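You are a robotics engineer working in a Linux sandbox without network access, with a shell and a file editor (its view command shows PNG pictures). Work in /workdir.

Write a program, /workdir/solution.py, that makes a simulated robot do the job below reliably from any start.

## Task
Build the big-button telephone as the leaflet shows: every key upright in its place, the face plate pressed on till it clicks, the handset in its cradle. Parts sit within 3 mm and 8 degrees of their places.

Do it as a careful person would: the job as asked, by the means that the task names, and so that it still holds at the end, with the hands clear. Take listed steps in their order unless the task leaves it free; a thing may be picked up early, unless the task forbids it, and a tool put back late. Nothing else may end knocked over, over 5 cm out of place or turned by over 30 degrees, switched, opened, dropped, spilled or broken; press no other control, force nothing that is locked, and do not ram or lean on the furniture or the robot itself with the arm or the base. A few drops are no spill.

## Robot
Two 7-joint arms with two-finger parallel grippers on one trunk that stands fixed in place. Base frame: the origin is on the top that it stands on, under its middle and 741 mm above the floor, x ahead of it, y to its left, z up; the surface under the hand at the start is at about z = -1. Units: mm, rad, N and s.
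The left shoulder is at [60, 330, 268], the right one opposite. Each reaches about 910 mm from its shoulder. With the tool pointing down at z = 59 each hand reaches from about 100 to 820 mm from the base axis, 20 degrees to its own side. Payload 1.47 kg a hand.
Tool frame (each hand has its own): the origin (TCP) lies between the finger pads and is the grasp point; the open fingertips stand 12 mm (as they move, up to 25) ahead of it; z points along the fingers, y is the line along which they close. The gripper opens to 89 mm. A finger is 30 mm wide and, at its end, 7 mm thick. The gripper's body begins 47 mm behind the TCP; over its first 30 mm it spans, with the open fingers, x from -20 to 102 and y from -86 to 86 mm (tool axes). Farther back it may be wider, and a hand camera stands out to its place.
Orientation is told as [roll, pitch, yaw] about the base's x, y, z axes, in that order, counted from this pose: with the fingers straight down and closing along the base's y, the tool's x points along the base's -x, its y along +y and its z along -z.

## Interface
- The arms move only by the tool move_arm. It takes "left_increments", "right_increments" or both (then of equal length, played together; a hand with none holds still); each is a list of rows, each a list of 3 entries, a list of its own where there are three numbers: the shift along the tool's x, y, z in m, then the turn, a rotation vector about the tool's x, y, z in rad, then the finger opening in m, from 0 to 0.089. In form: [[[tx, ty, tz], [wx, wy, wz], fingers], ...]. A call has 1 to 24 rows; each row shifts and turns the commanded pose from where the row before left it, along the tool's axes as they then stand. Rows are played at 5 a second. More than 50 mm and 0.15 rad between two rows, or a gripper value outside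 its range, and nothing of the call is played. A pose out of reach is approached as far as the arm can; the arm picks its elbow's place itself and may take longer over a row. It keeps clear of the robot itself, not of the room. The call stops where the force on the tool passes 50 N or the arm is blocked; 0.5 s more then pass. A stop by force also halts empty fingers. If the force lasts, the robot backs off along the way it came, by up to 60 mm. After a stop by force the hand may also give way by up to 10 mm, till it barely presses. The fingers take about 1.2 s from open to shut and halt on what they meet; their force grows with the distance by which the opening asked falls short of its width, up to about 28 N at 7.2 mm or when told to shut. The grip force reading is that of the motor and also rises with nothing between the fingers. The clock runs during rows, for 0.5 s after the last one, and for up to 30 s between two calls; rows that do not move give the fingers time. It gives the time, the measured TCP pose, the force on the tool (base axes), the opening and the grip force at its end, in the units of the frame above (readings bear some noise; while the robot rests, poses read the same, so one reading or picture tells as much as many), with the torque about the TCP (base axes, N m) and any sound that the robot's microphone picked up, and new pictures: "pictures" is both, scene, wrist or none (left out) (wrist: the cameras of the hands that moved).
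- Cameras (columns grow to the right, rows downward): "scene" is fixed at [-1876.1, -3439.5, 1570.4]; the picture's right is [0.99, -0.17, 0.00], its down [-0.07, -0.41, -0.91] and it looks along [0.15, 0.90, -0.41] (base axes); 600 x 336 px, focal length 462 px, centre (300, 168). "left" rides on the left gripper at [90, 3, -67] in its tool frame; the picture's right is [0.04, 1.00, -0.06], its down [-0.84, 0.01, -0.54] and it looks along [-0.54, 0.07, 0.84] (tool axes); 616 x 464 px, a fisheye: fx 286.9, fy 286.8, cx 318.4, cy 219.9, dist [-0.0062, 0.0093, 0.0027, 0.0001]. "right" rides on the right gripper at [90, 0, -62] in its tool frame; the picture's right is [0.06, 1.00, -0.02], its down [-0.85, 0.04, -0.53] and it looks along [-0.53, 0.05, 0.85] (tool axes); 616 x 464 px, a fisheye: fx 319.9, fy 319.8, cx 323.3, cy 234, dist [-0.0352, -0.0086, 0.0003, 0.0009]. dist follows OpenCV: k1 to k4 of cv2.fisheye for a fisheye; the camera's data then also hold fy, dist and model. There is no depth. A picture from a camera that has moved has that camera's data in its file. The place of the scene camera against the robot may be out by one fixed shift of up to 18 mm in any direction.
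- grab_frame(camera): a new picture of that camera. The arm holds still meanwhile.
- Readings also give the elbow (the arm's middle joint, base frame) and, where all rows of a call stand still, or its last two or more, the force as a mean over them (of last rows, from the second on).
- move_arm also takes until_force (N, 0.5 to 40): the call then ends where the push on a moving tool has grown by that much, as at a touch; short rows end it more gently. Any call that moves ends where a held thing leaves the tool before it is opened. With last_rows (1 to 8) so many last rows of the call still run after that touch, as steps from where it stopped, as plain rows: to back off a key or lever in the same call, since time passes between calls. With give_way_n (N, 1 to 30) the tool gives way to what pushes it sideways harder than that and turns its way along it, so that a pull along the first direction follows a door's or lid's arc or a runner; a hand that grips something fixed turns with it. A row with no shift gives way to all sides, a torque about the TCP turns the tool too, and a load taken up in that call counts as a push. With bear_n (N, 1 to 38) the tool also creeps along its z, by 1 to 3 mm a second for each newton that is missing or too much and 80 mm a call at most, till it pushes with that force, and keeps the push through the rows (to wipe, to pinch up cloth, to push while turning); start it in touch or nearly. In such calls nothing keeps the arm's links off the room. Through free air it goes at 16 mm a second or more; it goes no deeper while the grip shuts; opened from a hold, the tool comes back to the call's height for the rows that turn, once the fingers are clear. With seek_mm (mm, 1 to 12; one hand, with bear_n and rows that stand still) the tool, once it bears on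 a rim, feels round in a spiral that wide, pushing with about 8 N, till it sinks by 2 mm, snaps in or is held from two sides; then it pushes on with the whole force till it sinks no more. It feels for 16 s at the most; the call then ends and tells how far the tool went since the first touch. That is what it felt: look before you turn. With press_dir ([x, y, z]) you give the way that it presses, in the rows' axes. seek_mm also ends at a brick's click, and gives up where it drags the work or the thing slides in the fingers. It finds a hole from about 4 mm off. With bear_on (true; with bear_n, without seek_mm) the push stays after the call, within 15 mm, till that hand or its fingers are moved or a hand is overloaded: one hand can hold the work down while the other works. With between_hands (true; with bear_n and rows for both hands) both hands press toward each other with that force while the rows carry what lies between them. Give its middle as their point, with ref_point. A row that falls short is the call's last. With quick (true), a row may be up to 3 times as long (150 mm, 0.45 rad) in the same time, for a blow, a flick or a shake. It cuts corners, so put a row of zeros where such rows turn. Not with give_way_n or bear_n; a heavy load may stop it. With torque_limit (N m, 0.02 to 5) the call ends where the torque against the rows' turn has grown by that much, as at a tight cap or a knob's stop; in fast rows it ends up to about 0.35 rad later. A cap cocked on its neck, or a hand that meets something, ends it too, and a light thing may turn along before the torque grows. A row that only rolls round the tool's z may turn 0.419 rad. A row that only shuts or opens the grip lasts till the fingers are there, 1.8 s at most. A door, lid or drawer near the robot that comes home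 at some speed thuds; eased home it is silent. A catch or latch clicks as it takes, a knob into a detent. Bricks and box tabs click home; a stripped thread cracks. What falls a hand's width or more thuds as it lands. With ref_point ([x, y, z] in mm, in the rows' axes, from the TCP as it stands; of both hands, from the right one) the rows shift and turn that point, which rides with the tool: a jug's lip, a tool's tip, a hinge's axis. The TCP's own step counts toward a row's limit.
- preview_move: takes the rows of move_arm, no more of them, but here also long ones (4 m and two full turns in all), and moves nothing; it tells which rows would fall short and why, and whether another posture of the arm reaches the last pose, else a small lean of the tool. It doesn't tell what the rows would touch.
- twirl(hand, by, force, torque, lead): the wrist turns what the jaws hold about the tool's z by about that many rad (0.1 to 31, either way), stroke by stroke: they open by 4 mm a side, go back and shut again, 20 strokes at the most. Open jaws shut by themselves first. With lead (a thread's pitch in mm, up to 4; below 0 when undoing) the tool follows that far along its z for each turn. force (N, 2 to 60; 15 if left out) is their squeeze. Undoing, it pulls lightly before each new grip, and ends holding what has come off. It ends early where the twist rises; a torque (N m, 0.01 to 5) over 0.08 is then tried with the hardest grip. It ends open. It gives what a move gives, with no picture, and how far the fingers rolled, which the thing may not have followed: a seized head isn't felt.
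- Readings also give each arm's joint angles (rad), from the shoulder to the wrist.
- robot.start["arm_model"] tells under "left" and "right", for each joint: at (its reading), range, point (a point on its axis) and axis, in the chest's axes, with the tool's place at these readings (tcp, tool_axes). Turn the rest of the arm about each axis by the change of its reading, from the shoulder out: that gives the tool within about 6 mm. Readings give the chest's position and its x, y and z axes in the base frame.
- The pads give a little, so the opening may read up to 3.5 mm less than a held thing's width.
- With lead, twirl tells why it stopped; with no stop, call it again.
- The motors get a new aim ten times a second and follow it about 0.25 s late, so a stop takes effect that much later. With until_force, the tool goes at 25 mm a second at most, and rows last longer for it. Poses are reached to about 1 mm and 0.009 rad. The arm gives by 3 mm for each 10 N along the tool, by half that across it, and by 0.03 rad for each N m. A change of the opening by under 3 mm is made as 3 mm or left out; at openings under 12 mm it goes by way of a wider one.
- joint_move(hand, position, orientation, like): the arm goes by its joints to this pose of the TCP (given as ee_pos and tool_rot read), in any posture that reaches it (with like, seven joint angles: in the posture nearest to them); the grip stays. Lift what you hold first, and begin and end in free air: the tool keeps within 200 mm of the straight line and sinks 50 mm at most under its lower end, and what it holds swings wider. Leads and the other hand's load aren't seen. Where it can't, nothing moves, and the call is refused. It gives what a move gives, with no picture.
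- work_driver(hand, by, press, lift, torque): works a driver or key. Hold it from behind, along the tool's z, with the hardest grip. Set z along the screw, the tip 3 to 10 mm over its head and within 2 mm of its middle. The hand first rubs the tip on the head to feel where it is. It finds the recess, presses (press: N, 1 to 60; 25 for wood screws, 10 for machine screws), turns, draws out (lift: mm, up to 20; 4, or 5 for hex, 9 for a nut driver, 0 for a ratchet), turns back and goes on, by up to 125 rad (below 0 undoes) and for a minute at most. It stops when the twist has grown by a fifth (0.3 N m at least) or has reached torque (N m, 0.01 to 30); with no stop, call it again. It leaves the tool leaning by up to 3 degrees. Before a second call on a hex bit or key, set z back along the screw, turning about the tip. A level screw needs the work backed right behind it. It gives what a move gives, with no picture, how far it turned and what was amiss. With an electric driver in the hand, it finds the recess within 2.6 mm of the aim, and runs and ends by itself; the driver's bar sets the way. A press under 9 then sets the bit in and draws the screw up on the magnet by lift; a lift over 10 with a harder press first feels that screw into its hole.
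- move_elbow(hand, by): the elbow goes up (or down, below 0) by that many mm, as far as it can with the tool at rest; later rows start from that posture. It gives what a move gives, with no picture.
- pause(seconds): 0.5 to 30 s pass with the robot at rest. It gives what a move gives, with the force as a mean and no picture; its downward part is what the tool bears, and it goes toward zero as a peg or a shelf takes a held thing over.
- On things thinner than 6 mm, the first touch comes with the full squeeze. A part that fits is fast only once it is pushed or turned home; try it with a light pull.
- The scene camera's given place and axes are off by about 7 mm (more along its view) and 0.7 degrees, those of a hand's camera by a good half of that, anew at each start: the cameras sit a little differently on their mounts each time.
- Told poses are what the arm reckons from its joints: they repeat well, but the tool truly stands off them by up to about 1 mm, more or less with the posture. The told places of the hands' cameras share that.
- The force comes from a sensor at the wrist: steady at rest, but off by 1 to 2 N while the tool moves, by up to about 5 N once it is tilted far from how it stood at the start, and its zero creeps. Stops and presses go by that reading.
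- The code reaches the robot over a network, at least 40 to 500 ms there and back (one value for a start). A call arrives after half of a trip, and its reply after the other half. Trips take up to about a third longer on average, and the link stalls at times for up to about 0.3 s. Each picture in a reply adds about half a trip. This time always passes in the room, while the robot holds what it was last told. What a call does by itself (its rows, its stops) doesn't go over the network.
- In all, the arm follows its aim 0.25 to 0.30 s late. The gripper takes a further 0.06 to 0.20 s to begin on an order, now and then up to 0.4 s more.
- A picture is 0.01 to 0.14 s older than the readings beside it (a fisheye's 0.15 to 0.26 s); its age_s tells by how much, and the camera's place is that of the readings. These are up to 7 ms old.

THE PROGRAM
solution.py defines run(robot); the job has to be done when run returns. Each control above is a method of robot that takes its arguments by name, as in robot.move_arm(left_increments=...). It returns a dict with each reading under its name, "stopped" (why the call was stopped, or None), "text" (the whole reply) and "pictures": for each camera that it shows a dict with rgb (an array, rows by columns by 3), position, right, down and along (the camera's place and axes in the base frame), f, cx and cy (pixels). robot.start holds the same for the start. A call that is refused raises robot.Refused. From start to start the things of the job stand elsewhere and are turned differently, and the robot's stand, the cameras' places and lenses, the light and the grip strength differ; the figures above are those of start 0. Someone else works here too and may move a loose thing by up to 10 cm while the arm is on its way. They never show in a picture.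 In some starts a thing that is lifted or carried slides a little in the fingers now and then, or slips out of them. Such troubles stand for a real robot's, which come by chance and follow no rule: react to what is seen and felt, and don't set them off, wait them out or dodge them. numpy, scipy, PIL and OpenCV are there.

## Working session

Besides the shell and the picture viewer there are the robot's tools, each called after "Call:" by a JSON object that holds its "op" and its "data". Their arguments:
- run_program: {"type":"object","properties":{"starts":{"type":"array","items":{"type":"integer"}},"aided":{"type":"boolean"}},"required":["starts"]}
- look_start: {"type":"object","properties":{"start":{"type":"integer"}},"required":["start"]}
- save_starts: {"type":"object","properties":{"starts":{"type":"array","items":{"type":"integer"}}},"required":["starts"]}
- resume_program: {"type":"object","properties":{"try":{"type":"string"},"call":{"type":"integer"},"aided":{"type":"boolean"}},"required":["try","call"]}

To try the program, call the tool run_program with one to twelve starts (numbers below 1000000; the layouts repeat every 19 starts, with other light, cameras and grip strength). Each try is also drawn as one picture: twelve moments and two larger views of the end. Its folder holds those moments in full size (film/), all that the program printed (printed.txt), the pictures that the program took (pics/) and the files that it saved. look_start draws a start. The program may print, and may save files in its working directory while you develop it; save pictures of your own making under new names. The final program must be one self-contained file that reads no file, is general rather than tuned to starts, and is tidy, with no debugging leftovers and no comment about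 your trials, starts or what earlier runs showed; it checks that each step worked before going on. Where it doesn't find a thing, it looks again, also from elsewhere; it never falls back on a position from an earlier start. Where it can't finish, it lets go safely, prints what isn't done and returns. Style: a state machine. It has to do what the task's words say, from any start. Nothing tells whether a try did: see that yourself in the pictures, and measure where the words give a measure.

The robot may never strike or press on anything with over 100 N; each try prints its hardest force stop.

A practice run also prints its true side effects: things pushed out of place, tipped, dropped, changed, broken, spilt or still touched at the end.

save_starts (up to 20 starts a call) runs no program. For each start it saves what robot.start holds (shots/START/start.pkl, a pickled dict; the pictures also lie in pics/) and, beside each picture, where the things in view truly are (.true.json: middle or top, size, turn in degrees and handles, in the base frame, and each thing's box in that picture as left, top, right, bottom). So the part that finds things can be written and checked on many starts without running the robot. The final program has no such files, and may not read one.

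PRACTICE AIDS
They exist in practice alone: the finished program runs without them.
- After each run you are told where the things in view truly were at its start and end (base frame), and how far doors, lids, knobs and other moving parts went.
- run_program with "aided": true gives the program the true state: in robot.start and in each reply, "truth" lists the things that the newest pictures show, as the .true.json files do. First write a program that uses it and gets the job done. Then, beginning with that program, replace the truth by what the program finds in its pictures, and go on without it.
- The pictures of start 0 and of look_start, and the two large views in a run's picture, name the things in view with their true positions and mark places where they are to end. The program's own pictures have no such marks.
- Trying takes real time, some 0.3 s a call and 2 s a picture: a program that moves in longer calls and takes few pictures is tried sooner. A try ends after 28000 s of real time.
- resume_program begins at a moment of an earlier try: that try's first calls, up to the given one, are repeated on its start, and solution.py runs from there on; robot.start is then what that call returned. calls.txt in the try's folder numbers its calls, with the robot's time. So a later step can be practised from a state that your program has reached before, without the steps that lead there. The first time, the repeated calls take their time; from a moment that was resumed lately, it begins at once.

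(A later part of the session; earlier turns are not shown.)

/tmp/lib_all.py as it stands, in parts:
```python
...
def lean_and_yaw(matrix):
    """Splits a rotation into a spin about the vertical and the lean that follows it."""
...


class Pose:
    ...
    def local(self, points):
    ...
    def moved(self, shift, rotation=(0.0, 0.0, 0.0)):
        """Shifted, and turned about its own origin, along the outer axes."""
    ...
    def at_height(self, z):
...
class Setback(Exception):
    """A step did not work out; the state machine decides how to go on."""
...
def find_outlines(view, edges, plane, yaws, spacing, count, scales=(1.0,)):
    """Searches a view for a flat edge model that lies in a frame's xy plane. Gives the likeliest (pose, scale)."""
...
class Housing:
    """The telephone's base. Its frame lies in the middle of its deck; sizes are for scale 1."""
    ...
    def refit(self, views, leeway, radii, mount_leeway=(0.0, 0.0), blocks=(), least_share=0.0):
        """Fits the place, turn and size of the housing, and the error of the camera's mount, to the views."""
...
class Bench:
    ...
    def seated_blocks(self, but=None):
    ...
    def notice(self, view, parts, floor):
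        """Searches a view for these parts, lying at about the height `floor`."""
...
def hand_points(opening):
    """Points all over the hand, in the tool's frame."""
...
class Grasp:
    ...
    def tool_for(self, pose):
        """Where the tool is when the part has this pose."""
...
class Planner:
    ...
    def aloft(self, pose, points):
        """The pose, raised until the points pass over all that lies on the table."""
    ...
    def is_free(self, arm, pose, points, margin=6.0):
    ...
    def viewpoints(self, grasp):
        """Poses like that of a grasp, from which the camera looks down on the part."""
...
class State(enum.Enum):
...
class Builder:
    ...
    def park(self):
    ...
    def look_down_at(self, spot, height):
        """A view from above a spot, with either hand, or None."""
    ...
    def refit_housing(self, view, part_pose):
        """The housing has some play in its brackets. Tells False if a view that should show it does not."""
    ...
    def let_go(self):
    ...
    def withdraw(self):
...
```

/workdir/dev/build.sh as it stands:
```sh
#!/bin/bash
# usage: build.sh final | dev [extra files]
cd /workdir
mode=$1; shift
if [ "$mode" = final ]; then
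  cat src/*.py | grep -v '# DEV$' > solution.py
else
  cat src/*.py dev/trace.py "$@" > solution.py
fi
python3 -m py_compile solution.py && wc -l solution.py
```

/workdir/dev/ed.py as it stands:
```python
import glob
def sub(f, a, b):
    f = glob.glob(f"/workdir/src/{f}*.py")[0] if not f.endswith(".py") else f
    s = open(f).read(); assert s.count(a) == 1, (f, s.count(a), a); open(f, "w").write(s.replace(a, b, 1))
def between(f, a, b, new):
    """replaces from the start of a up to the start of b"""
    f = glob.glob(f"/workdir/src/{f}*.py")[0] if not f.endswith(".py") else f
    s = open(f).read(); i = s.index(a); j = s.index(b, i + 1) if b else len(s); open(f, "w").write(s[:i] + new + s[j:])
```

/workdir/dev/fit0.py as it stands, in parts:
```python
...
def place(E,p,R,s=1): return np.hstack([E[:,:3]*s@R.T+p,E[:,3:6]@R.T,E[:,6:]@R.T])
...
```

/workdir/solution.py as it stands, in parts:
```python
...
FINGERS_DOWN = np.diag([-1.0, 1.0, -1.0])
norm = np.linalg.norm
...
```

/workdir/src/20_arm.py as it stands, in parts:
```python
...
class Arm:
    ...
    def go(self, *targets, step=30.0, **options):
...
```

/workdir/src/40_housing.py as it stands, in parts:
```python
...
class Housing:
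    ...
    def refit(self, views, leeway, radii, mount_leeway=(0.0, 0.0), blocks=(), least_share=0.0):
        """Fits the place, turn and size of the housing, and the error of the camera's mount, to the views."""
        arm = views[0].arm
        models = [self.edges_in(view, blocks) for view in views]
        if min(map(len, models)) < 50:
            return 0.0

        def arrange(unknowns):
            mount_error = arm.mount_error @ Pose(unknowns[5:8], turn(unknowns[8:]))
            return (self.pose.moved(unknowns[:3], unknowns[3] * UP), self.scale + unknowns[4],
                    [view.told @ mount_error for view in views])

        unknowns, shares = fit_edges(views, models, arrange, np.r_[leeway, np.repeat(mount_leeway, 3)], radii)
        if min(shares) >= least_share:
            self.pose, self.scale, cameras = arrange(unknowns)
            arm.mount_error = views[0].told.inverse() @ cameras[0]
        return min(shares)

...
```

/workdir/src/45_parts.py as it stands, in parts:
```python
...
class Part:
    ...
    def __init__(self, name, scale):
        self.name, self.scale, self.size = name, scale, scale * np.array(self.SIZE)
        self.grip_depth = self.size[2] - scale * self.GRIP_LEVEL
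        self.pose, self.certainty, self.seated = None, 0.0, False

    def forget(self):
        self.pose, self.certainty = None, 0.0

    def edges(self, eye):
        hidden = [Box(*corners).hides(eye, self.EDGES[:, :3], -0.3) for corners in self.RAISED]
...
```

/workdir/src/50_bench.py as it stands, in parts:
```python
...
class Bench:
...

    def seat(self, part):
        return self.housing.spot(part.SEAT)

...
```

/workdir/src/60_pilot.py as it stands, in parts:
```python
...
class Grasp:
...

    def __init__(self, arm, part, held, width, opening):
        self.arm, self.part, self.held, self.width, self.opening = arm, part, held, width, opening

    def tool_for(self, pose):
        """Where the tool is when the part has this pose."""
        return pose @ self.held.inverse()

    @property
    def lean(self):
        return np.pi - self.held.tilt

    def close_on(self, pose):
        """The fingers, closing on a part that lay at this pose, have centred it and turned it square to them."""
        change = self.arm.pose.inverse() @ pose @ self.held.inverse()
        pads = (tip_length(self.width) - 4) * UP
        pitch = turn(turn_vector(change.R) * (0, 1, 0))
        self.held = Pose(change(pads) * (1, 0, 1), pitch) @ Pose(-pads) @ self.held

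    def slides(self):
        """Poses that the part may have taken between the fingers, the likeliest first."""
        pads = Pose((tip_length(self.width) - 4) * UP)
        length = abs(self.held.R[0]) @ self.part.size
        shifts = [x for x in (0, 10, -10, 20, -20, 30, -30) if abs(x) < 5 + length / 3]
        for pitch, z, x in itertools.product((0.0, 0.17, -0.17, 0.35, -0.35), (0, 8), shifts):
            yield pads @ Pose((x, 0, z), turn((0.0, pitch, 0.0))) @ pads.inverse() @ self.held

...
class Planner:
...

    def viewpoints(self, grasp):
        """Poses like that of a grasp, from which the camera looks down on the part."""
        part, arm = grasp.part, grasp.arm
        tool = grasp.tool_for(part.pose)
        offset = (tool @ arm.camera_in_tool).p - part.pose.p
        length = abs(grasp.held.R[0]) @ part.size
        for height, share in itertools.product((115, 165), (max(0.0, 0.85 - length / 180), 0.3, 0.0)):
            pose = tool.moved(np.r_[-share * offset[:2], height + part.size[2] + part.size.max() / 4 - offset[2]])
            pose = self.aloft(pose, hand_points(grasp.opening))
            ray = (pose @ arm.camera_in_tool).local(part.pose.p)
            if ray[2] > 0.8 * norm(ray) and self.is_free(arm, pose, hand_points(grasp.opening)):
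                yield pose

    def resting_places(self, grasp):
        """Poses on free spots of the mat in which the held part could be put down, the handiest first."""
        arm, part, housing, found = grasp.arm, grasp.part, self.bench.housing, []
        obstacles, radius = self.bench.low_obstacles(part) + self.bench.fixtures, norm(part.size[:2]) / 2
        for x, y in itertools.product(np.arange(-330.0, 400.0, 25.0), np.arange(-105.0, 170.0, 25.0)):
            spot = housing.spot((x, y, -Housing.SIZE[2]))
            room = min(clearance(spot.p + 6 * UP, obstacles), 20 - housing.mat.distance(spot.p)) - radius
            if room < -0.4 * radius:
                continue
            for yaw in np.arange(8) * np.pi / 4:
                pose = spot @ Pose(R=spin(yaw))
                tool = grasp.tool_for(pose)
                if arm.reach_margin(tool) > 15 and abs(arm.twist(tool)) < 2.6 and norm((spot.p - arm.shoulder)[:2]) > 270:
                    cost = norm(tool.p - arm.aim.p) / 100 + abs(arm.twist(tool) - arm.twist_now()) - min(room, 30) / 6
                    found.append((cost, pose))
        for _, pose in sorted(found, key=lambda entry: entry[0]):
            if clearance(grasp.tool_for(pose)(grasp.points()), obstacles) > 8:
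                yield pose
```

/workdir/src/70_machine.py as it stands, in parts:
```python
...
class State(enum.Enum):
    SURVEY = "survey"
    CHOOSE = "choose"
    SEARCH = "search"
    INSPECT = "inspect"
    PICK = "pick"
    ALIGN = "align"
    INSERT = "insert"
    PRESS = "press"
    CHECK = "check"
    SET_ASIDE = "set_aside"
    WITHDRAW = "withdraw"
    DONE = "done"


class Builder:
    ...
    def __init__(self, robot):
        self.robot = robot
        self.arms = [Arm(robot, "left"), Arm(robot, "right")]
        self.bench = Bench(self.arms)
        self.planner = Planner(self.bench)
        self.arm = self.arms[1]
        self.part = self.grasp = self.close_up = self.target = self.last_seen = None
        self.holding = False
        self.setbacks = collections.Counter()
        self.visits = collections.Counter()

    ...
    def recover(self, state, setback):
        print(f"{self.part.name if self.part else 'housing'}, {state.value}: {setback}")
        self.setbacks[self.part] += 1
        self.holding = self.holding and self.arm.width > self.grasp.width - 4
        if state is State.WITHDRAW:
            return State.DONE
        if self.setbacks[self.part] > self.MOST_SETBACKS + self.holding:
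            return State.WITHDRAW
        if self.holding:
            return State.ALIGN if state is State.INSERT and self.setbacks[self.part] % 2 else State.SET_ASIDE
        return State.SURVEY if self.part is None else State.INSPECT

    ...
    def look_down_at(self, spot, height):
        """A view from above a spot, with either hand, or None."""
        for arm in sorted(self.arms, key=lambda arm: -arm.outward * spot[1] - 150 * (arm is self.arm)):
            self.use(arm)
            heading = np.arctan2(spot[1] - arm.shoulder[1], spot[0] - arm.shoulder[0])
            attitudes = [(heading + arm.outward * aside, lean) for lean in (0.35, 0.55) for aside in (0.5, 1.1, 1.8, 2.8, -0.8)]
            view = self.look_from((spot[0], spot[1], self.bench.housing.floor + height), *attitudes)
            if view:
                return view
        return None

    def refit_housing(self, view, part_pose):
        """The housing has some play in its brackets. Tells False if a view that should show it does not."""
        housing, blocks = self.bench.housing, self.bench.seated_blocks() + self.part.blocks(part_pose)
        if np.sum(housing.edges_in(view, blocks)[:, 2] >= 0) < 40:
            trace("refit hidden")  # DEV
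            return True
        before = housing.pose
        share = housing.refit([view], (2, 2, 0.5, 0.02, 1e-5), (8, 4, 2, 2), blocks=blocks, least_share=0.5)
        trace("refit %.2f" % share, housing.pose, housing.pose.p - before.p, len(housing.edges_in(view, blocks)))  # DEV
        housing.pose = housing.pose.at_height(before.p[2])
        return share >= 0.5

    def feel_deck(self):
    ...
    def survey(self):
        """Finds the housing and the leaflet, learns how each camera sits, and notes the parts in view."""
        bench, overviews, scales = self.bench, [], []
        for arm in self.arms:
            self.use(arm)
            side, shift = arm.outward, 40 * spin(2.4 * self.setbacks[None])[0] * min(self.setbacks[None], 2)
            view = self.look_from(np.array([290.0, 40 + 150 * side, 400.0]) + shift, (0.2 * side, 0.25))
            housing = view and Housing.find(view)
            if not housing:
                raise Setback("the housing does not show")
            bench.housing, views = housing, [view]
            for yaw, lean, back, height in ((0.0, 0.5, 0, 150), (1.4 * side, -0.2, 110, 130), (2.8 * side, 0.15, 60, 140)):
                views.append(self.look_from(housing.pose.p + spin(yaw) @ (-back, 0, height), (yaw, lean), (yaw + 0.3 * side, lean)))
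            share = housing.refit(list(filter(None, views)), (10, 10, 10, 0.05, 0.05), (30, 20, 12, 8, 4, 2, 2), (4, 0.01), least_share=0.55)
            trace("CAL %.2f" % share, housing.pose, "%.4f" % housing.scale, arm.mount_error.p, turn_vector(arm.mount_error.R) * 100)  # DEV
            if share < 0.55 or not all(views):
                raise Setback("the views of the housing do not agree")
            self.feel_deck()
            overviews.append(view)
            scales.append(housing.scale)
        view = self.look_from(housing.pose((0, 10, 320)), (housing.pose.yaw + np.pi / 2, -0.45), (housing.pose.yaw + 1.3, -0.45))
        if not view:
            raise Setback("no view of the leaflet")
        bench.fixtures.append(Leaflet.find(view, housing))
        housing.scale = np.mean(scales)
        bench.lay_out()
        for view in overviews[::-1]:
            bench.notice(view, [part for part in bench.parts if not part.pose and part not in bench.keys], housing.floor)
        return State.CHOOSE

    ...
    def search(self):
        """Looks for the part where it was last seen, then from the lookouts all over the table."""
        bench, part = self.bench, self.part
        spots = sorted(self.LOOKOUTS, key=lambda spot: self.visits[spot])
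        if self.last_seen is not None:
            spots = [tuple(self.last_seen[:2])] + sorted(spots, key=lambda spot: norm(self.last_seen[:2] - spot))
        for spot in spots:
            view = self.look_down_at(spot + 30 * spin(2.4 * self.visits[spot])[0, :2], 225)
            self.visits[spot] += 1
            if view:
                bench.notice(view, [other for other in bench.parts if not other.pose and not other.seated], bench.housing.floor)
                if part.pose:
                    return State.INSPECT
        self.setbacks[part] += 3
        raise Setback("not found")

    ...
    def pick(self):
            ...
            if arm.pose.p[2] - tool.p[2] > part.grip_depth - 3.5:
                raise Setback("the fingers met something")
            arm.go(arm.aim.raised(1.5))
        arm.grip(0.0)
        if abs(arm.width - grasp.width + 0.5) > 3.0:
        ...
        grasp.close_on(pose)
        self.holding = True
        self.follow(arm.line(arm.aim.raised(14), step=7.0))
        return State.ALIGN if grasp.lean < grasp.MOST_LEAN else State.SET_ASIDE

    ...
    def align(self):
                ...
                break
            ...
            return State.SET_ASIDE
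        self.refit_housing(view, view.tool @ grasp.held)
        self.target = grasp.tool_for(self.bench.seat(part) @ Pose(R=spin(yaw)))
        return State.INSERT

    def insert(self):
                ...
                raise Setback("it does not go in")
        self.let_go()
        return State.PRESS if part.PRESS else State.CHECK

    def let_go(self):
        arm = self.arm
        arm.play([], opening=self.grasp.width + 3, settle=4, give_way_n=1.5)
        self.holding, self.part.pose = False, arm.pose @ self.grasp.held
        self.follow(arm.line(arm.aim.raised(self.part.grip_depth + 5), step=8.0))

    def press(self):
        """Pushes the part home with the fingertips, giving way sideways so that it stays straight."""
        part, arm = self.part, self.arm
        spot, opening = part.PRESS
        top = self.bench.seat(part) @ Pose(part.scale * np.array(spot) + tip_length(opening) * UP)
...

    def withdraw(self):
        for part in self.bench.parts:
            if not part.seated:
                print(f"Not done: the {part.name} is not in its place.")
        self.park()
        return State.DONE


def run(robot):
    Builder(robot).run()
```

```bash
cd /workdir && cat runs/01[23]*/log.txt | grep -oE "refit (0\.[0-9]|hidden|1)" | sort | uniq -c; PYTHONPATH=dev python3 - <<'E'
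from ed import *
between("60","    def viewpoints","    def resting_places",'''    def viewpoints(self, grasp):
        """Poses like that of a grasp, from which the camera looks down on the part."""
        part, arm, points = grasp.part, grasp.arm, hand_points(grasp.opening)
        tool = grasp.tool_for(part.pose)
        lean, _ = lean_and_yaw(tool.R @ FINGERS_DOWN)
        shares = max(0.0, 0.85 - grasp.length / 180), 0.3, 0.0
        for (height, righting), share in itertools.product(((115, 0.0), (165, 0.0), (205, 0.6)), shares):
            pose = tool.moved(0.0, -righting * lean)
            offset = pose(arm.camera_in_tool.p) - part.pose.p
            rise = height + part.size[2] + part.size.max() / 4 - offset[2]
            pose = self.aloft(pose.moved(np.r_[-share * offset[:2], rise]), points)
            ray = (pose @ arm.camera_in_tool).local(part.pose.p)
            if ray[2] > 0.8 * norm(ray) and self.is_free(arm, pose, points):
                yield pose

''')
sub("60","""    def close_on(self""",'''    @property
    def length(self):
        """How far the part stretches along the pads."""
        return abs(self.held.R[0]) @ self.part.size

    def close_on(self''')
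sub("60","""        length = abs(self.held.R[0]) @ self.part.size
        shifts = [x for x in (0, 10, -10, 20, -20, 30, -30) if abs(x) < 5 + length / 3]""","""        shifts = [x for x in (0, 10, -10, 20, -20, 30, -30) if abs(x) < 5 + self.length / 3]""")
sub("50","""    def seat(self, part):""",'''    def find_housing_again(self, view):
        housing, before = self.housing, self.housing.pose
        for pose, _ in find_outlines(view, Housing.EDGES, before, np.arange(-0.8, 0.81, 0.05), 4.0, 3, [housing.scale]):
            housing.pose = pose
            if housing.refit([view], (10, 10, 1e-5, 0.1, 1e-5), (10, 6, 4, 2), blocks=self.seated_blocks()) > 0.6:
                return
        housing.pose = before

    def seat(self, part):''')
sub("70","""    WITHDRAW = "withdraw"
""","""    REGROUP = "regroup"
    WITHDRAW = "withdraw"
""")
sub("70","self.holding = False\n        self.setbacks","self.holding = self.housing_in_doubt = False\n        self.setbacks")
sub("70","return State.SURVEY if self.part is None else State.INSPECT","return State.SURVEY if self.part is None else State.INSPECT if state is State.REGROUP else State.REGROUP")
sub("70","""        housing.pose = housing.pose.at_height(before.p[2])
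        return share >= 0.5
""","""        housing.pose, self.housing_in_doubt = housing.pose.at_height(before.p[2]), share < 0.5
        return not self.housing_in_doubt
""")
sub("70","""        self.refit_housing(view, view.tool @ grasp.held)
""","""        if not self.refit_housing(view, view.tool @ grasp.held):
            raise Setback("the housing is not seen where it was")
""")
sub("70","""                self.let_go()
                return State.INSPECT
        raise Setback("no free spot to put it down")
""","""                self.let_go()
                return State.REGROUP
        raise Setback("no free spot to put it down")

    def regroup(self):
        \"\"\"Gets ready for another attempt: eases the arm's posture and, if need be, finds the housing anew.\"\"\"
        if self.arm.elbow_swing > 0.8:
            self.park()
        view = self.housing_in_doubt and self.look_down_at(self.bench.housing.pose.p, 300)
        if view:
            self.bench.find_housing_again(view)
        return State.INSPECT
""")
sub("70","""                print(f"Not done: the {part.name} is not in its place.")
""","""                print(f"Not done: the {part.name} is not in its place.")
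        if not self.bench.parts:
            print("Not done: the housing could not be measured, so nothing is built.")
        if self.holding:
            self.arm.go(self.arm.aim.at_height(self.bench.housing.floor), step=5.0, until_force=3.0)
            self.let_go()
""")
sub("70","""    def withdraw(self):
""","""    def withdraw(self):
        \"\"\"Tells what is left undone, puts down what the hand still holds, and takes the hand away.\"\"\"
""")
between("70","""            if view:
                bench.notice(view, [other""","        self.setbacks[part] += 3","""            if not view:
                continue
            bench.notice(view, [other for other in bench.parts if not other.pose and not other.seated], bench.housing.floor)
            if not part.pose and part.handled and norm(bench.housing.pose.p[:2] - spot) < 200:
                bench.notice(view, [part], bench.housing.pose.p[2] + 3)
            if part.pose:
                return State.INSPECT
""")
sub("45","""        self.pose, self.certainty, self.seated = None, 0.0, False
""","""        self.pose, self.certainty = None, 0.0
        self.handled = self.seated = False
""")
sub("70","        self.holding = True\n","        self.holding = part.handled = True\n")
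E
python3 dev/t_cover.py "[(78,32,-5,(78,0)),(78,32,3,(78,)),(84,0,-5,(0,20,45,70,90))]"; dev/build.sh dev
```

```text
      2 refit 0.0
      1 refit 0.7
     35 refit 0.8
    186 refit 0.9
     10 refit 1
      1 refit hidden
78 32 -5 78 0.1s l-0.62/51/v3 r-0.62/-75/v3
78 32 -5 0 0.1s l-0.50/64/v4 r-0.50/-68/v4 l-0.62/60/v3 r-0.62/-65/v3 r+0.90/121/v1 l+0.90/-126/v1
78 32 3 78 0.1s l+0.90/-134/v2 r+0.90/111/v3
84 0 -5 0 0.1s l-0.35/71/v4 r-0.35/-71/v4 l-0.50/65/v4 r-0.50/-65/v4 l-0.62/62/v3 r-0.62/-62/v3
84 0 -5 20 0.1s l-0.50/84/v4 r-0.50/-49/v4 l-0.62/79/v3 r-0.62/-46/v3 l+0.90/-109/v1 r+0.90/138/v1
84 0 -5 45 0.1s 
84 0 -5 70 0.1s l-0.50/49/v4 l-0.62/46/v3 r-0.50/-84/v4 r-0.62/-79/v3 l+0.90/-138/v1 r+0.90/109/v1
84 0 -5 90 0.1s l-0.35/71/v4 r-0.35/-71/v4 l-0.50/65/v4 l-0.62/62/v3 r-0.50/-65/v4 r-0.62/-62/v3
1668 solution.py
```

```bash
cd /workdir && PYTHONPATH=dev python3 - <<'E'
from ed import *
sub("40","if min(map(len, models)) < 50:","if min(map(len, models)) < 40:")
E
dev/build.sh dev
```

```text
1668 solution.py
```

Call:
{"op": "run_program", "data": {"starts": [17,6,8,0,1,3,7,10,11,12,14,16], "aided": true}}

```text
start 17: the program ran to its end; ended at 637 s after 542 calls; force stops 0; side effects: none; picture: runs/014_start17/film.png
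truly, at the start (base frame, mm): telephone circuit board middle [479.0, -125.0, 13.0], turned -147.0 degrees; display module middle [449.0, -229.0, 12.0], turned -164.0 degrees; speaker capsule middle [436.0, 417.0, 8.0], turned -116.0 degrees; one keycap middle [554.0, -252.0, 6.0], turned -134.0 degrees; two keycap middle [356.0, -27.0, 10.0], turned -141.0 degrees; three keycap middle [211.0, -312.0, 10.0], turned 129.0 degrees; four keycap middle [373.0, -311.0, 10.0], turned 64.0 degrees; five keycap middle [478.0, 117.0, 10.0], turned -43.0 degrees; six keycap middle [514.0, 0.0, 10.0], turned -113.0 degrees; seven keycap middle [114.0, -191.0, 2.0], turned -161.0 degrees; eight keycap middle [274.0, -255.0, 10.0], turned -101.0 degrees; nine keycap middle [78.0, 32.0, 2.0], turned 78.0 degrees; star keycap middle [324.0, -75.0, 10.0], turned -151.0 degrees; zero keycap middle [289.0, -335.0, 10.0], turned -54.0 degrees; hash keycap middle [154.0, -124.0, 2.0], turned -79.0 degrees; cordless handset middle [328.0, 484.0, 21.0], turned -180.0 degrees
truly, at the end (base frame, mm): telephone circuit board middle [384.0, 70.0, 18.0], turned -88.0 degrees; display module middle [383.0, 70.0, 24.0], turned -88.0 degrees; speaker capsule middle [324.0, 172.0, 30.0], turned -151.0 degrees; one keycap middle [331.0, 102.0, 32.0], turned -88.0 degrees; two keycap middle [333.0, 69.0, 32.0], turned -88.0 degrees; three keycap middle [334.0, 36.0, 32.0], turned -87.0 degrees; four keycap middle [306.0, 101.0, 32.0], turned -88.0 degrees; five keycap middle [307.0, 68.0, 32.0], turned -88.0 degrees; six keycap middle [309.0, 36.0, 32.0], turned -87.0 degrees; seven keycap middle [115.0, -191.0, 2.0], turned -161.0 degrees; eight keycap middle [274.0, -255.0, 10.0], turned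 -101.0 degrees; nine keycap middle [78.0, 32.0, 2.0], turned 78.0 degrees; star keycap middle [324.0, -75.0, 10.0], turned -151.0 degrees; zero keycap middle [289.0, -335.0, 10.0], turned -54.0 degrees; hash keycap middle [154.0, -124.0, 2.0], turned -79.0 degrees; cordless handset middle [328.0, 484.0, 21.0], turned -180.0 degrees

start 6: the program ran to its end; ended at 349 s after 169 calls; force stops 0; side effects: none; picture: runs/014_start6/film.png
truly, at the start (base frame, mm): telephone circuit board middle [484.0, -220.0, 10.0], turned -141.0 degrees; display module middle [376.0, -427.0, 7.0], turned -103.0 degrees; speaker capsule middle [433.0, 262.0, 4.0], turned -108.0 degrees; one keycap middle [331.0, -169.0, 5.0], turned 71.0 degrees; two keycap middle [456.0, 95.0, 5.0], turned 52.0 degrees; three keycap middle [226.0, -317.0, 5.0], turned -153.0 degrees; four keycap middle [199.0, -258.0, -2.0], turned 42.0 degrees; five keycap middle [443.0, -408.0, 5.0], turned 137.0 degrees; six keycap middle [335.0, -231.0, 5.0], turned 55.0 degrees; seven keycap middle [299.0, -425.0, 5.0], turned 79.0 degrees; eight keycap middle [518.0, -425.0, 5.0], turned 128.0 degrees; nine keycap middle [273.0, -224.0, 5.0], turned -146.0 degrees; star keycap middle [223.0, -129.0, 5.0], turned 32.0 degrees; zero keycap middle [389.0, -144.0, 5.0], turned 132.0 degrees; hash keycap middle [136.0, -272.0, -2.0], turned -99.0 degrees; cordless handset middle [314.0, 410.0, 16.0], turned -117.0 degrees
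truly, at the end (base frame, mm): telephone circuit board middle [440.0, -103.0, 15.0], turned -129.0 degrees; display module middle [376.0, -427.0, 7.0], turned -103.0 degrees; speaker capsule middle [433.0, 262.0, 4.0], turned -108.0 degrees; one keycap middle [331.0, -169.0, 5.0], turned 71.0 degrees; two keycap middle [456.0, 95.0, 5.0], turned 52.0 degrees; three keycap middle [226.0, -317.0, 5.0], turned -153.0 degrees; four keycap middle [199.0, -258.0, -2.0], turned 42.0 degrees; five keycap middle [443.0, -408.0, 5.0], turned 137.0 degrees; six keycap middle [335.0, -231.0, 5.0], turned 55.0 degrees; seven keycap middle [299.0, -425.0, 5.0], turned 79.0 degrees; eight keycap middle [518.0, -425.0, 5.0], turned 128.0 degrees; nine keycap middle [273.0, -224.0, 5.0], turned -146.0 degrees; star keycap middle [224.0, -129.0, 5.0], turned 32.0 degrees; zero keycap middle [389.0, -145.0, 5.0], turned 133.0 degrees; hash keycap middle [136.0, -272.0, -2.0], turned -99.0 degrees; cordless handset middle [314.0, 410.0, 16.0], turned -117.0 degrees

start 8: the program ran to its end; ended at 1101 s after 560 calls; force stops 0; side effects: none; picture: runs/014_start8/film.png
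truly, at the start (base frame, mm): telephone circuit board middle [445.0, -142.0, 17.0], turned 110.0 degrees; display module middle [388.0, -372.0, 15.0], turned -4.0 degrees; speaker capsule middle [504.0, 292.0, 11.0], turned 37.0 degrees; one keycap middle [260.0, -343.0, 13.0], turned 109.0 degrees; two keycap middle [474.0, 49.0, 13.0], turned 23.0 degrees; three keycap middle [195.0, -178.0, 13.0], turned -33.0 degrees; four keycap middle [343.0, -83.0, 13.0], turned -151.0 degrees; five keycap middle [312.0, -307.0, 13.0], turned 166.0 degrees; seven keycap middle [420.0, -329.0, 13.0], turned 65.0 degrees; eight keycap middle [458.0, -35.0, 13.0], turned 71.0 degrees; star keycap middle [217.0, -282.0, 13.0], turned -31.0 degrees; zero keycap middle [475.0, 110.0, 13.0], turned -8.0 degrees; hash keycap middle [163.0, -220.0, 5.0], turned 111.0 degrees; cordless handset middle [386.0, 417.0, 26.0], turned -104.0 degrees; face plate middle [342.0, 273.0, 21.0], turned -93.0 degrees; price card middle [575.0, -670.0, 159.0], turned -109.0 degrees
truly, at the end (base frame, mm): telephone circuit board middle [391.0, 37.0, 20.0], turned 85.0 degrees; display module middle [391.0, 37.0, 26.0], turned 84.0 degrees; speaker capsule middle [345.0, 139.0, 32.0], turned -5.0 degrees; one keycap middle [344.0, 72.0, 34.0], turned -95.0 degrees; two keycap middle [340.0, 42.0, 34.0], turned -95.0 degrees; three keycap middle [338.0, 10.0, 34.0], turned -95.0 degrees; four keycap middle [319.0, 74.0, 34.0], turned -95.0 degrees; five keycap middle [316.0, 44.0, 34.0], turned -96.0 degrees; six keycap middle [314.0, 13.0, 34.0], turned -95.0 degrees; seven keycap middle [295.0, 77.0, 34.0], turned -95.0 degrees; eight keycap middle [292.0, 46.0, 34.0], turned -95.0 degrees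; nine keycap middle [289.0, 15.0, 34.0], turned -95.0 degrees; star keycap middle [271.0, 79.0, 34.0], turned -95.0 degrees; zero keycap middle [268.0, 48.0, 34.0], turned -95.0 degrees; hash keycap middle [265.0, 17.0, 34.0], turned -95.0 degrees; cordless handset middle [346.0, 140.0, 39.0], turned 85.0 degrees

start 0: the program ran to its end; ended at 577 s after 312 calls; force stops 0; side effects: none; picture: runs/014_start0/film.png
truly, at the start (base frame, mm): telephone circuit board middle [476.0, -147.0, 17.0], turned -19.0 degrees; display module middle [397.0, -328.0, 16.0], turned -27.0 degrees; speaker capsule middle [470.0, 373.0, 12.0], turned 16.0 degrees; one keycap middle [539.0, -314.0, 12.0], turned 22.0 degrees; two keycap middle [265.0, -230.0, 14.0], turned -93.0 degrees; three keycap middle [392.0, -199.0, 14.0], turned 173.0 degrees; four keycap middle [262.0, -369.0, 14.0], turned 69.0 degrees; five keycap middle [316.0, -86.0, 14.0], turned 67.0 degrees; six keycap middle [290.0, -151.0, 14.0], turned -22.0 degrees; seven keycap middle [230.0, -323.0, 14.0], turned 142.0 degrees; eight keycap middle [417.0, -71.0, 14.0], turned 132.0 degrees; nine keycap middle [185.0, -69.0, 6.0], turned 90.0 degrees; star keycap middle [393.0, -159.0, 14.0], turned 108.0 degrees; zero keycap middle [337.0, -154.0, 14.0], turned -93.0 degrees; hash keycap middle [219.0, -207.0, 14.0], turned -108.0 degrees; cordless handset middle [353.0, 469.0, 27.0], turned -70.0 degrees
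truly, at the end (base frame, mm): telephone circuit board middle [389.0, 46.0, 22.0], turned -89.0 degrees; display module middle [389.0, 46.0, 27.0], turned 91.0 degrees; speaker capsule middle [331.0, 148.0, 34.0], turned -26.0 degrees; one keycap middle [539.0, -314.0, 12.0], turned 21.0 degrees; two keycap middle [265.0, -230.0, 14.0], turned -93.0 degrees; three keycap middle [392.0, -199.0, 14.0], turned 173.0 degrees; four keycap middle [262.0, -369.0, 14.0], turned 69.0 degrees; five keycap middle [316.0, -86.0, 14.0], turned 67.0 degrees; six keycap middle [290.0, -151.0, 14.0], turned -22.0 degrees; seven keycap middle [230.0, -323.0, 14.0], turned 142.0 degrees; eight keycap middle [417.0, -71.0, 14.0], turned 132.0 degrees; nine keycap middle [185.0, -69.0, 6.0], turned 90.0 degrees; star keycap middle [393.0, -159.0, 14.0], turned 108.0 degrees; zero keycap middle [337.0, -154.0, 14.0], turned -93.0 degrees; hash keycap middle [220.0, -207.0, 14.0], turned -108.0 degrees; cordless handset middle [353.0, 469.0, 27.0], turned -70.0 degrees

start 1: the program ran to its end; ended at 848 s after 569 calls; force stops 0; side effects: none; picture: runs/014_start1/film.png
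truly, at the start (base frame, mm): telephone circuit board middle [462.0, -174.0, 17.0], turned 93.0 degrees; display module middle [411.0, -297.0, 15.0], turned -170.0 degrees; speaker capsule middle [536.0, 252.0, 11.0], turned -141.0 degrees; one keycap middle [179.0, -285.0, 13.0], turned 88.0 degrees; two keycap middle [478.0, -359.0, 13.0], turned 76.0 degrees; three keycap middle [265.0, -285.0, 13.0], turned 43.0 degrees; four keycap middle [310.0, -238.0, 13.0], turned -42.0 degrees; five keycap middle [361.0, -391.0, 13.0], turned -122.0 degrees; six keycap middle [454.0, -89.0, 13.0], turned -59.0 degrees; seven keycap middle [102.0, -174.0, 5.0], turned 29.0 degrees; eight keycap middle [302.0, -163.0, 13.0], turned 122.0 degrees; nine keycap middle [203.0, -105.0, 13.0], turned 85.0 degrees; star keycap middle [217.0, -380.0, 13.0], turned -125.0 degrees; zero keycap middle [406.0, -202.0, 13.0], turned 133.0 degrees; hash keycap middle [479.0, 149.0, 13.0], turned 11.0 degrees; cordless handset middle [442.0, 360.0, 26.0], turned -94.0 degrees
truly, at the end (base frame, mm): telephone circuit board middle [392.0, -14.0, 20.0], turned 83.0 degrees; display module middle [392.0, -13.0, 26.0], turned -97.0 degrees; speaker capsule middle [351.0, 90.0, 32.0], turned -179.0 degrees; one keycap middle [347.0, 23.0, 34.0], turned -97.0 degrees; two keycap middle [343.0, -7.0, 34.0], turned -97.0 degrees; three keycap middle [339.0, -38.0, 34.0], turned -97.0 degrees; four keycap middle [323.0, 26.0, 34.0], turned -97.0 degrees; five keycap middle [319.0, -4.0, 34.0], turned -97.0 degrees; six keycap middle [315.0, -34.0, 34.0], turned -97.0 degrees; seven keycap middle [299.0, 29.0, 34.0], turned -97.0 degrees; eight keycap middle [295.0, -2.0, 34.0], turned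 -97.0 degrees; nine keycap middle [291.0, -32.0, 34.0], turned -97.0 degrees; star keycap middle [275.0, 32.0, 34.0], turned -97.0 degrees; zero keycap middle [271.0, 1.0, 34.0], turned -97.0 degrees; hash keycap middle [267.0, -29.0, 34.0], turned -97.0 degrees; cordless handset middle [352.0, 90.0, 39.0], turned -97.0 degrees

start 3: the program ran to its end; ended at 684 s after 333 calls; force stops 0; side effects: none; picture: runs/014_start3/film.png
truly, at the start (base frame, mm): telephone circuit board middle [495.0, -150.0, 14.0], turned -167.0 degrees; display module middle [389.0, -172.0, 11.0], turned -13.0 degrees; speaker capsule middle [477.0, 301.0, 7.0], turned 148.0 degrees; one keycap middle [265.0, -341.0, 9.0], turned -39.0 degrees; two keycap middle [222.0, -212.0, 9.0], turned 127.0 degrees; three keycap middle [441.0, -103.0, 9.0], turned 169.0 degrees; four keycap middle [199.0, -335.0, 6.0], turned 116.0 degrees; five keycap middle [401.0, -294.0, 9.0], turned 47.0 degrees; six keycap middle [224.0, -71.0, 9.0], turned 131.0 degrees; seven keycap middle [481.0, 29.0, 9.0], turned 179.0 degrees; eight keycap middle [320.0, -203.0, 9.0], turned -24.0 degrees; nine keycap middle [475.0, -340.0, 9.0], turned 57.0 degrees; star keycap middle [487.0, 92.0, 9.0], turned -13.0 degrees; zero keycap middle [162.0, -244.0, 1.0], turned -99.0 degrees; hash keycap middle [405.0, -76.0, 9.0], turned 150.0 degrees; cordless handset middle [351.0, 401.0, 23.0], turned 96.0 degrees
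truly, at the end (base frame, mm): telephone circuit board middle [405.0, 41.0, 17.0], turned 90.0 degrees; display module middle [405.0, 41.0, 23.0], turned 90.0 degrees; speaker capsule middle [350.0, 145.0, 29.0], turned 105.0 degrees; one keycap middle [354.0, 74.0, 32.0], turned -90.0 degrees; two keycap middle [354.0, 40.0, 32.0], turned -91.0 degrees; three keycap middle [353.0, 7.0, 32.0], turned -90.0 degrees; four keycap middle [199.0, -335.0, 6.0], turned 116.0 degrees; five keycap middle [401.0, -294.0, 9.0], turned 47.0 degrees; six keycap middle [224.0, -71.0, 9.0], turned 131.0 degrees; seven keycap middle [481.0, 29.0, 9.0], turned 179.0 degrees; eight keycap middle [320.0, -203.0, 9.0], turned -24.0 degrees; nine keycap middle [475.0, -340.0, 9.0], turned 57.0 degrees; star keycap middle [487.0, 92.0, 9.0], turned -13.0 degrees; zero keycap middle [162.0, -244.0, 1.0], turned -99.0 degrees; hash keycap middle [405.0, -76.0, 9.0], turned 150.0 degrees; cordless handset middle [351.0, 401.0, 23.0], turned 96.0 degrees

start 7: the program ran to its end; ended at 754 s after 499 calls; force stops 1, the hardest at 58 N; side effects: none; picture: runs/014_start7/film.png
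truly, at the start (base frame, mm): telephone circuit board middle [464.0, -160.0, 11.0], turned 88.0 degrees; display module middle [483.0, -361.0, 8.0], turned -13.0 degrees; speaker capsule middle [422.0, 248.0, 5.0], turned -113.0 degrees; one keycap middle [244.0, -308.0, 6.0], turned 125.0 degrees; two keycap middle [349.0, -284.0, 6.0], turned -12.0 degrees; three keycap middle [197.0, -105.0, 6.0], turned 81.0 degrees; four keycap middle [260.0, -250.0, 6.0], turned -70.0 degrees; five keycap middle [446.0, -19.0, 6.0], turned -179.0 degrees; six keycap middle [321.0, -379.0, 6.0], turned 48.0 degrees; seven keycap middle [394.0, -80.0, 6.0], turned 22.0 degrees; eight keycap middle [352.0, -79.0, 6.0], turned -177.0 degrees; nine keycap middle [227.0, -199.0, 6.0], turned 3.0 degrees; star keycap middle [447.0, 70.0, 6.0], turned 67.0 degrees; zero keycap middle [265.0, -371.0, 6.0], turned -124.0 degrees; hash keycap middle [409.0, -320.0, 6.0], turned -62.0 degrees; cordless handset middle [380.0, 406.0, 19.0], turned -89.0 degrees
truly, at the end (base frame, mm): telephone circuit board middle [357.0, 26.0, 14.0], turned 95.0 degrees; display module middle [357.0, 26.0, 20.0], turned 95.0 degrees; speaker capsule middle [295.0, 121.0, 26.0], turned -110.0 degrees; one keycap middle [305.0, 52.0, 28.0], turned -85.0 degrees; two keycap middle [307.0, 21.0, 28.0], turned -85.0 degrees; three keycap middle [310.0, -11.0, 28.0], turned -85.0 degrees; four keycap middle [280.0, 50.0, 28.0], turned -85.0 degrees; five keycap middle [283.0, 19.0, 28.0], turned -85.0 degrees; six keycap middle [285.0, -12.0, 28.0], turned -85.0 degrees; seven keycap middle [255.0, 49.0, 28.0], turned -85.0 degrees; eight keycap middle [258.0, 17.0, 28.0], turned -85.0 degrees; nine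 keycap middle [260.0, -15.0, 28.0], turned -85.0 degrees; star keycap middle [230.0, 46.0, 28.0], turned -85.0 degrees; zero keycap middle [232.0, 15.0, 28.0], turned -85.0 degrees; hash keycap middle [236.0, -16.0, 28.0], turned -85.0 degrees; cordless handset middle [294.0, 121.0, 33.0], turned -85.0 degrees

start 10: the program ran to its end; ended at 753 s after 453 calls; force stops 0; side effects: none; picture: runs/014_start10/film.png
truly, at the start (base frame, mm): telephone circuit board middle [487.0, -116.0, 13.0], turned 96.0 degrees; display module middle [353.0, -270.0, 10.0], turned -47.0 degrees; speaker capsule middle [502.0, 353.0, 7.0], turned -45.0 degrees; one keycap middle [336.0, -335.0, 9.0], turned -144.0 degrees; two keycap middle [506.0, 32.0, 9.0], turned 71.0 degrees; three keycap middle [376.0, -131.0, 9.0], turned 5.0 degrees; four keycap middle [266.0, -119.0, 9.0], turned -176.0 degrees; five keycap middle [552.0, -250.0, 1.0], turned -175.0 degrees; six keycap middle [269.0, -159.0, 9.0], turned -103.0 degrees; seven keycap middle [292.0, -335.0, 9.0], turned 151.0 degrees; eight keycap middle [478.0, 91.0, 9.0], turned 16.0 degrees; nine keycap middle [292.0, -79.0, 9.0], turned 146.0 degrees; star keycap middle [362.0, -66.0, 9.0], turned 95.0 degrees; zero keycap middle [198.0, -125.0, 6.0], turned -147.0 degrees; hash keycap middle [241.0, -289.0, 9.0], turned -42.0 degrees; cordless handset middle [414.0, 438.0, 22.0], turned -92.0 degrees
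truly, at the end (base frame, mm): telephone circuit board middle [394.0, 80.0, 16.0], turned 91.0 degrees; display module middle [394.0, 80.0, 22.0], turned -89.0 degrees; speaker capsule middle [339.0, 179.0, 28.0], turned -74.0 degrees; one keycap middle [344.0, 110.0, 31.0], turned -89.0 degrees; two keycap middle [344.0, 79.0, 31.0], turned -90.0 degrees; three keycap middle [344.0, 47.0, 31.0], turned -90.0 degrees; four keycap middle [319.0, 110.0, 31.0], turned -90.0 degrees; five keycap middle [319.0, 78.0, 31.0], turned -89.0 degrees; six keycap middle [319.0, 47.0, 31.0], turned -90.0 degrees; seven keycap middle [294.0, 110.0, 31.0], turned -89.0 degrees; eight keycap middle [294.0, 78.0, 31.0], turned -90.0 degrees; nine keycap middle [294.0, 46.0, 31.0], turned -89.0 degrees; star keycap middle [269.0, 110.0, 31.0], turned -89.0 degrees; zero keycap middle [269.0, 77.0, 31.0], turned 90.0 degrees; hash keycap middle [241.0, -289.0, 9.0], turned -42.0 degrees; cordless handset middle [414.0, 438.0, 22.0], turned -92.0 degrees

start 11: the program ran to its end; ended at 552 s after 257 calls; force stops 0; side effects: none; picture: runs/014_start11/film.png
truly, at the start (base frame, mm): telephone circuit board middle [437.0, -189.0, 11.0], turned -98.0 degrees; display module middle [356.0, -283.0, 8.0], turned 164.0 degrees; speaker capsule middle [481.0, 294.0, 5.0], turned -105.0 degrees; one keycap middle [268.0, -378.0, 7.0], turned 56.0 degrees; two keycap middle [195.0, -192.0, 7.0], turned 66.0 degrees; three keycap middle [273.0, -105.0, 7.0], turned 53.0 degrees; four keycap middle [478.0, 16.0, 7.0], turned -140.0 degrees; five keycap middle [505.0, -262.0, 4.0], turned -141.0 degrees; six keycap middle [284.0, -153.0, 7.0], turned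 129.0 degrees; seven keycap middle [397.0, -390.0, 7.0], turned 113.0 degrees; eight keycap middle [258.0, -245.0, 7.0], turned -60.0 degrees; nine keycap middle [329.0, -182.0, 7.0], turned 151.0 degrees; star keycap middle [476.0, -45.0, 7.0], turned -73.0 degrees; zero keycap middle [192.0, -393.0, 7.0], turned 120.0 degrees; hash keycap middle [184.0, -318.0, 7.0], turned -135.0 degrees; cordless handset middle [317.0, 374.0, 20.0], turned -77.0 degrees
truly, at the end (base frame, mm): telephone circuit board middle [365.0, 12.0, 14.0], turned -91.0 degrees; display module middle [453.0, -123.0, 14.0], turned 89.0 degrees; speaker capsule middle [311.0, 113.0, 26.0], turned -135.0 degrees; one keycap middle [269.0, -378.0, 7.0], turned 56.0 degrees; two keycap middle [195.0, -192.0, 7.0], turned 66.0 degrees; three keycap middle [273.0, -105.0, 7.0], turned 53.0 degrees; four keycap middle [478.0, 16.0, 7.0], turned -140.0 degrees; five keycap middle [505.0, -262.0, 4.0], turned -141.0 degrees; six keycap middle [284.0, -153.0, 7.0], turned 129.0 degrees; seven keycap middle [397.0, -390.0, 7.0], turned 113.0 degrees; eight keycap middle [258.0, -245.0, 7.0], turned -60.0 degrees; nine keycap middle [329.0, -182.0, 7.0], turned 151.0 degrees; star keycap middle [476.0, -45.0, 7.0], turned -73.0 degrees; zero keycap middle [192.0, -393.0, 7.0], turned 120.0 degrees; hash keycap middle [184.0, -318.0, 7.0], turned -135.0 degrees; cordless handset middle [317.0, 374.0, 20.0], turned -77.0 degrees

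start 12: the program ran to its end; ended at 392 s after 225 calls; force stops 0; side effects: none; picture: runs/014_start12/film.png
truly, at the start (base frame, mm): telephone circuit board middle [433.0, -87.0, 15.0], turned 100.0 degrees; display module middle [422.0, -206.0, 12.0], turned -87.0 degrees; speaker capsule middle [477.0, 353.0, 9.0], turned 142.0 degrees; one keycap middle [514.0, -255.0, 7.0], turned -98.0 degrees; two keycap middle [364.0, -239.0, 11.0], turned 17.0 degrees; three keycap middle [445.0, 147.0, 11.0], turned -114.0 degrees; four keycap middle [169.0, -290.0, 3.0], turned -90.0 degrees; five keycap middle [327.0, -113.0, 11.0], turned -105.0 degrees; six keycap middle [475.0, 14.0, 11.0], turned 43.0 degrees; seven keycap middle [210.0, -183.0, 11.0], turned 134.0 degrees; eight keycap middle [305.0, -49.0, 11.0], turned -122.0 degrees; nine keycap middle [174.0, -79.0, 8.0], turned 3.0 degrees; star keycap middle [259.0, -76.0, 11.0], turned -3.0 degrees; zero keycap middle [272.0, -238.0, 11.0], turned -135.0 degrees; hash keycap middle [129.0, -236.0, 3.0], turned 157.0 degrees; cordless handset middle [274.0, 516.0, 21.0], turned -129.0 degrees
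truly, at the end (base frame, mm): telephone circuit board middle [357.0, 98.0, 18.0], turned 92.0 degrees; display module middle [402.0, -56.0, 12.0], turned -88.0 degrees; speaker capsule middle [300.0, 194.0, 30.0], turned 108.0 degrees; one keycap middle [515.0, -256.0, 7.0], turned -99.0 degrees; two keycap middle [364.0, -239.0, 11.0], turned 17.0 degrees; three keycap middle [445.0, 147.0, 11.0], turned -114.0 degrees; four keycap middle [169.0, -290.0, 3.0], turned -90.0 degrees; five keycap middle [327.0, -113.0, 11.0], turned -105.0 degrees; six keycap middle [475.0, 14.0, 11.0], turned 43.0 degrees; seven keycap middle [210.0, -183.0, 11.0], turned 134.0 degrees; eight keycap middle [305.0, -49.0, 11.0], turned -122.0 degrees; nine keycap middle [174.0, -79.0, 8.0], turned 2.0 degrees; star keycap middle [259.0, -76.0, 11.0], turned -3.0 degrees; zero keycap middle [272.0, -238.0, 11.0], turned -135.0 degrees; hash keycap middle [129.0, -236.0, 3.0], turned 157.0 degrees; cordless handset middle [274.0, 516.0, 21.0], turned -129.0 degrees

start 14: the program ran to its end; ended at 988 s after 546 calls; force stops 0; side effects: none; picture: runs/014_start14/film.png
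truly, at the start (base frame, mm): telephone circuit board middle [487.0, -168.0, 15.0], turned 34.0 degrees; display module middle [420.0, -377.0, 14.0], turned 0.0 degrees; speaker capsule middle [521.0, 324.0, 11.0], turned 82.0 degrees; one keycap middle [522.0, -373.0, 12.0], turned -87.0 degrees; two keycap middle [380.0, -67.0, 12.0], turned -29.0 degrees; three keycap middle [293.0, -229.0, 12.0], turned 78.0 degrees; four keycap middle [479.0, -14.0, 12.0], turned -148.0 degrees; five keycap middle [213.0, -18.0, 12.0], turned -38.0 degrees; six keycap middle [366.0, -155.0, 12.0], turned -4.0 degrees; seven keycap middle [261.0, -358.0, 12.0], turned 40.0 degrees; eight keycap middle [357.0, -369.0, 12.0], turned 109.0 degrees; nine keycap middle [484.0, 48.0, 12.0], turned 172.0 degrees; star keycap middle [221.0, -373.0, 12.0], turned 42.0 degrees; zero keycap middle [142.0, -171.0, 4.0], turned 89.0 degrees; hash keycap middle [214.0, -246.0, 12.0], turned 81.0 degrees; cordless handset middle [384.0, 466.0, 23.0], turned 177.0 degrees
truly, at the end (base frame, mm): telephone circuit board middle [397.0, 32.0, 20.0], turned 88.0 degrees; display module middle [397.0, 32.0, 26.0], turned 88.0 degrees; speaker capsule middle [343.0, 138.0, 32.0], turned 44.0 degrees; one keycap middle [346.0, 67.0, 35.0], turned -92.0 degrees; two keycap middle [344.0, 34.0, 35.0], turned -91.0 degrees; three keycap middle [344.0, 2.0, 35.0], turned -92.0 degrees; four keycap middle [320.0, 68.0, 35.0], turned -92.0 degrees; five keycap middle [319.0, 35.0, 35.0], turned -92.0 degrees; six keycap middle [318.0, 3.0, 35.0], turned -92.0 degrees; seven keycap middle [294.0, 68.0, 35.0], turned -92.0 degrees; eight keycap middle [294.0, 36.0, 35.0], turned -92.0 degrees;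 nine keycap middle [293.0, 4.0, 35.0], turned -92.0 degrees; star keycap middle [269.0, 68.0, 35.0], turned -92.0 degrees; zero keycap middle [268.0, 36.0, 35.0], turned -92.0 degrees; hash keycap middle [267.0, 4.0, 35.0], turned -92.0 degrees; cordless handset middle [344.0, 138.0, 40.0], turned 88.0 degrees

start 16: the program ran to its end; ended at 897 s after 512 calls; force stops 0; side effects: none; picture: runs/014_start16/film.png
truly, at the start (base frame, mm): telephone circuit board middle [456.0, -189.0, 18.0], turned 68.0 degrees; display module middle [494.0, -320.0, 15.0], turned 146.0 degrees; speaker capsule middle [511.0, 298.0, 11.0], turned 57.0 degrees; one keycap middle [448.0, 51.0, 13.0], turned 87.0 degrees; two keycap middle [473.0, 119.0, 13.0], turned -178.0 degrees; three keycap middle [348.0, -107.0, 13.0], turned 106.0 degrees; four keycap middle [203.0, -366.0, 13.0], turned 4.0 degrees; five keycap middle [378.0, -231.0, 13.0], turned 164.0 degrees; six keycap middle [246.0, -387.0, 13.0], turned 71.0 degrees; seven keycap middle [488.0, -55.0, 13.0], turned -17.0 degrees; eight keycap middle [438.0, -402.0, 13.0], turned -176.0 degrees; nine keycap middle [223.0, -243.0, 13.0], turned -98.0 degrees; star keycap middle [185.0, -206.0, 13.0], turned 7.0 degrees; zero keycap middle [222.0, -97.0, 13.0], turned -6.0 degrees; hash keycap middle [188.0, -316.0, 13.0], turned -161.0 degrees; cordless handset middle [367.0, 386.0, 26.0], turned 85.0 degrees
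truly, at the end (base frame, mm): telephone circuit board middle [366.0, 10.0, 21.0], turned 88.0 degrees; display module middle [367.0, 9.0, 26.0], turned -92.0 degrees; speaker capsule middle [314.0, 114.0, 33.0], turned 20.0 degrees; one keycap middle [315.0, 44.0, 35.0], turned -92.0 degrees; two keycap middle [315.0, 12.0, 35.0], turned -92.0 degrees; three keycap middle [314.0, -20.0, 35.0], turned -92.0 degrees; four keycap middle [291.0, 44.0, 35.0], turned -92.0 degrees; five keycap middle [290.0, 12.0, 35.0], turned -92.0 degrees; six keycap middle [289.0, -20.0, 35.0], turned -92.0 degrees; seven keycap middle [266.0, 45.0, 35.0], turned -92.0 degrees; eight keycap middle [265.0, 14.0, 35.0], turned -92.0 degrees; nine keycap middle [264.0, -19.0, 35.0], turned -92.0 degrees; star keycap middle [240.0, 46.0, 35.0], turned -92.0 degrees; zero keycap middle [239.0, 14.0, 35.0], turned 88.0 degrees; hash keycap middle [188.0, -316.0, 13.0], turned -161.0 degrees; cordless handset middle [367.0, 386.0, 26.0], turned 85.0 degrees
```

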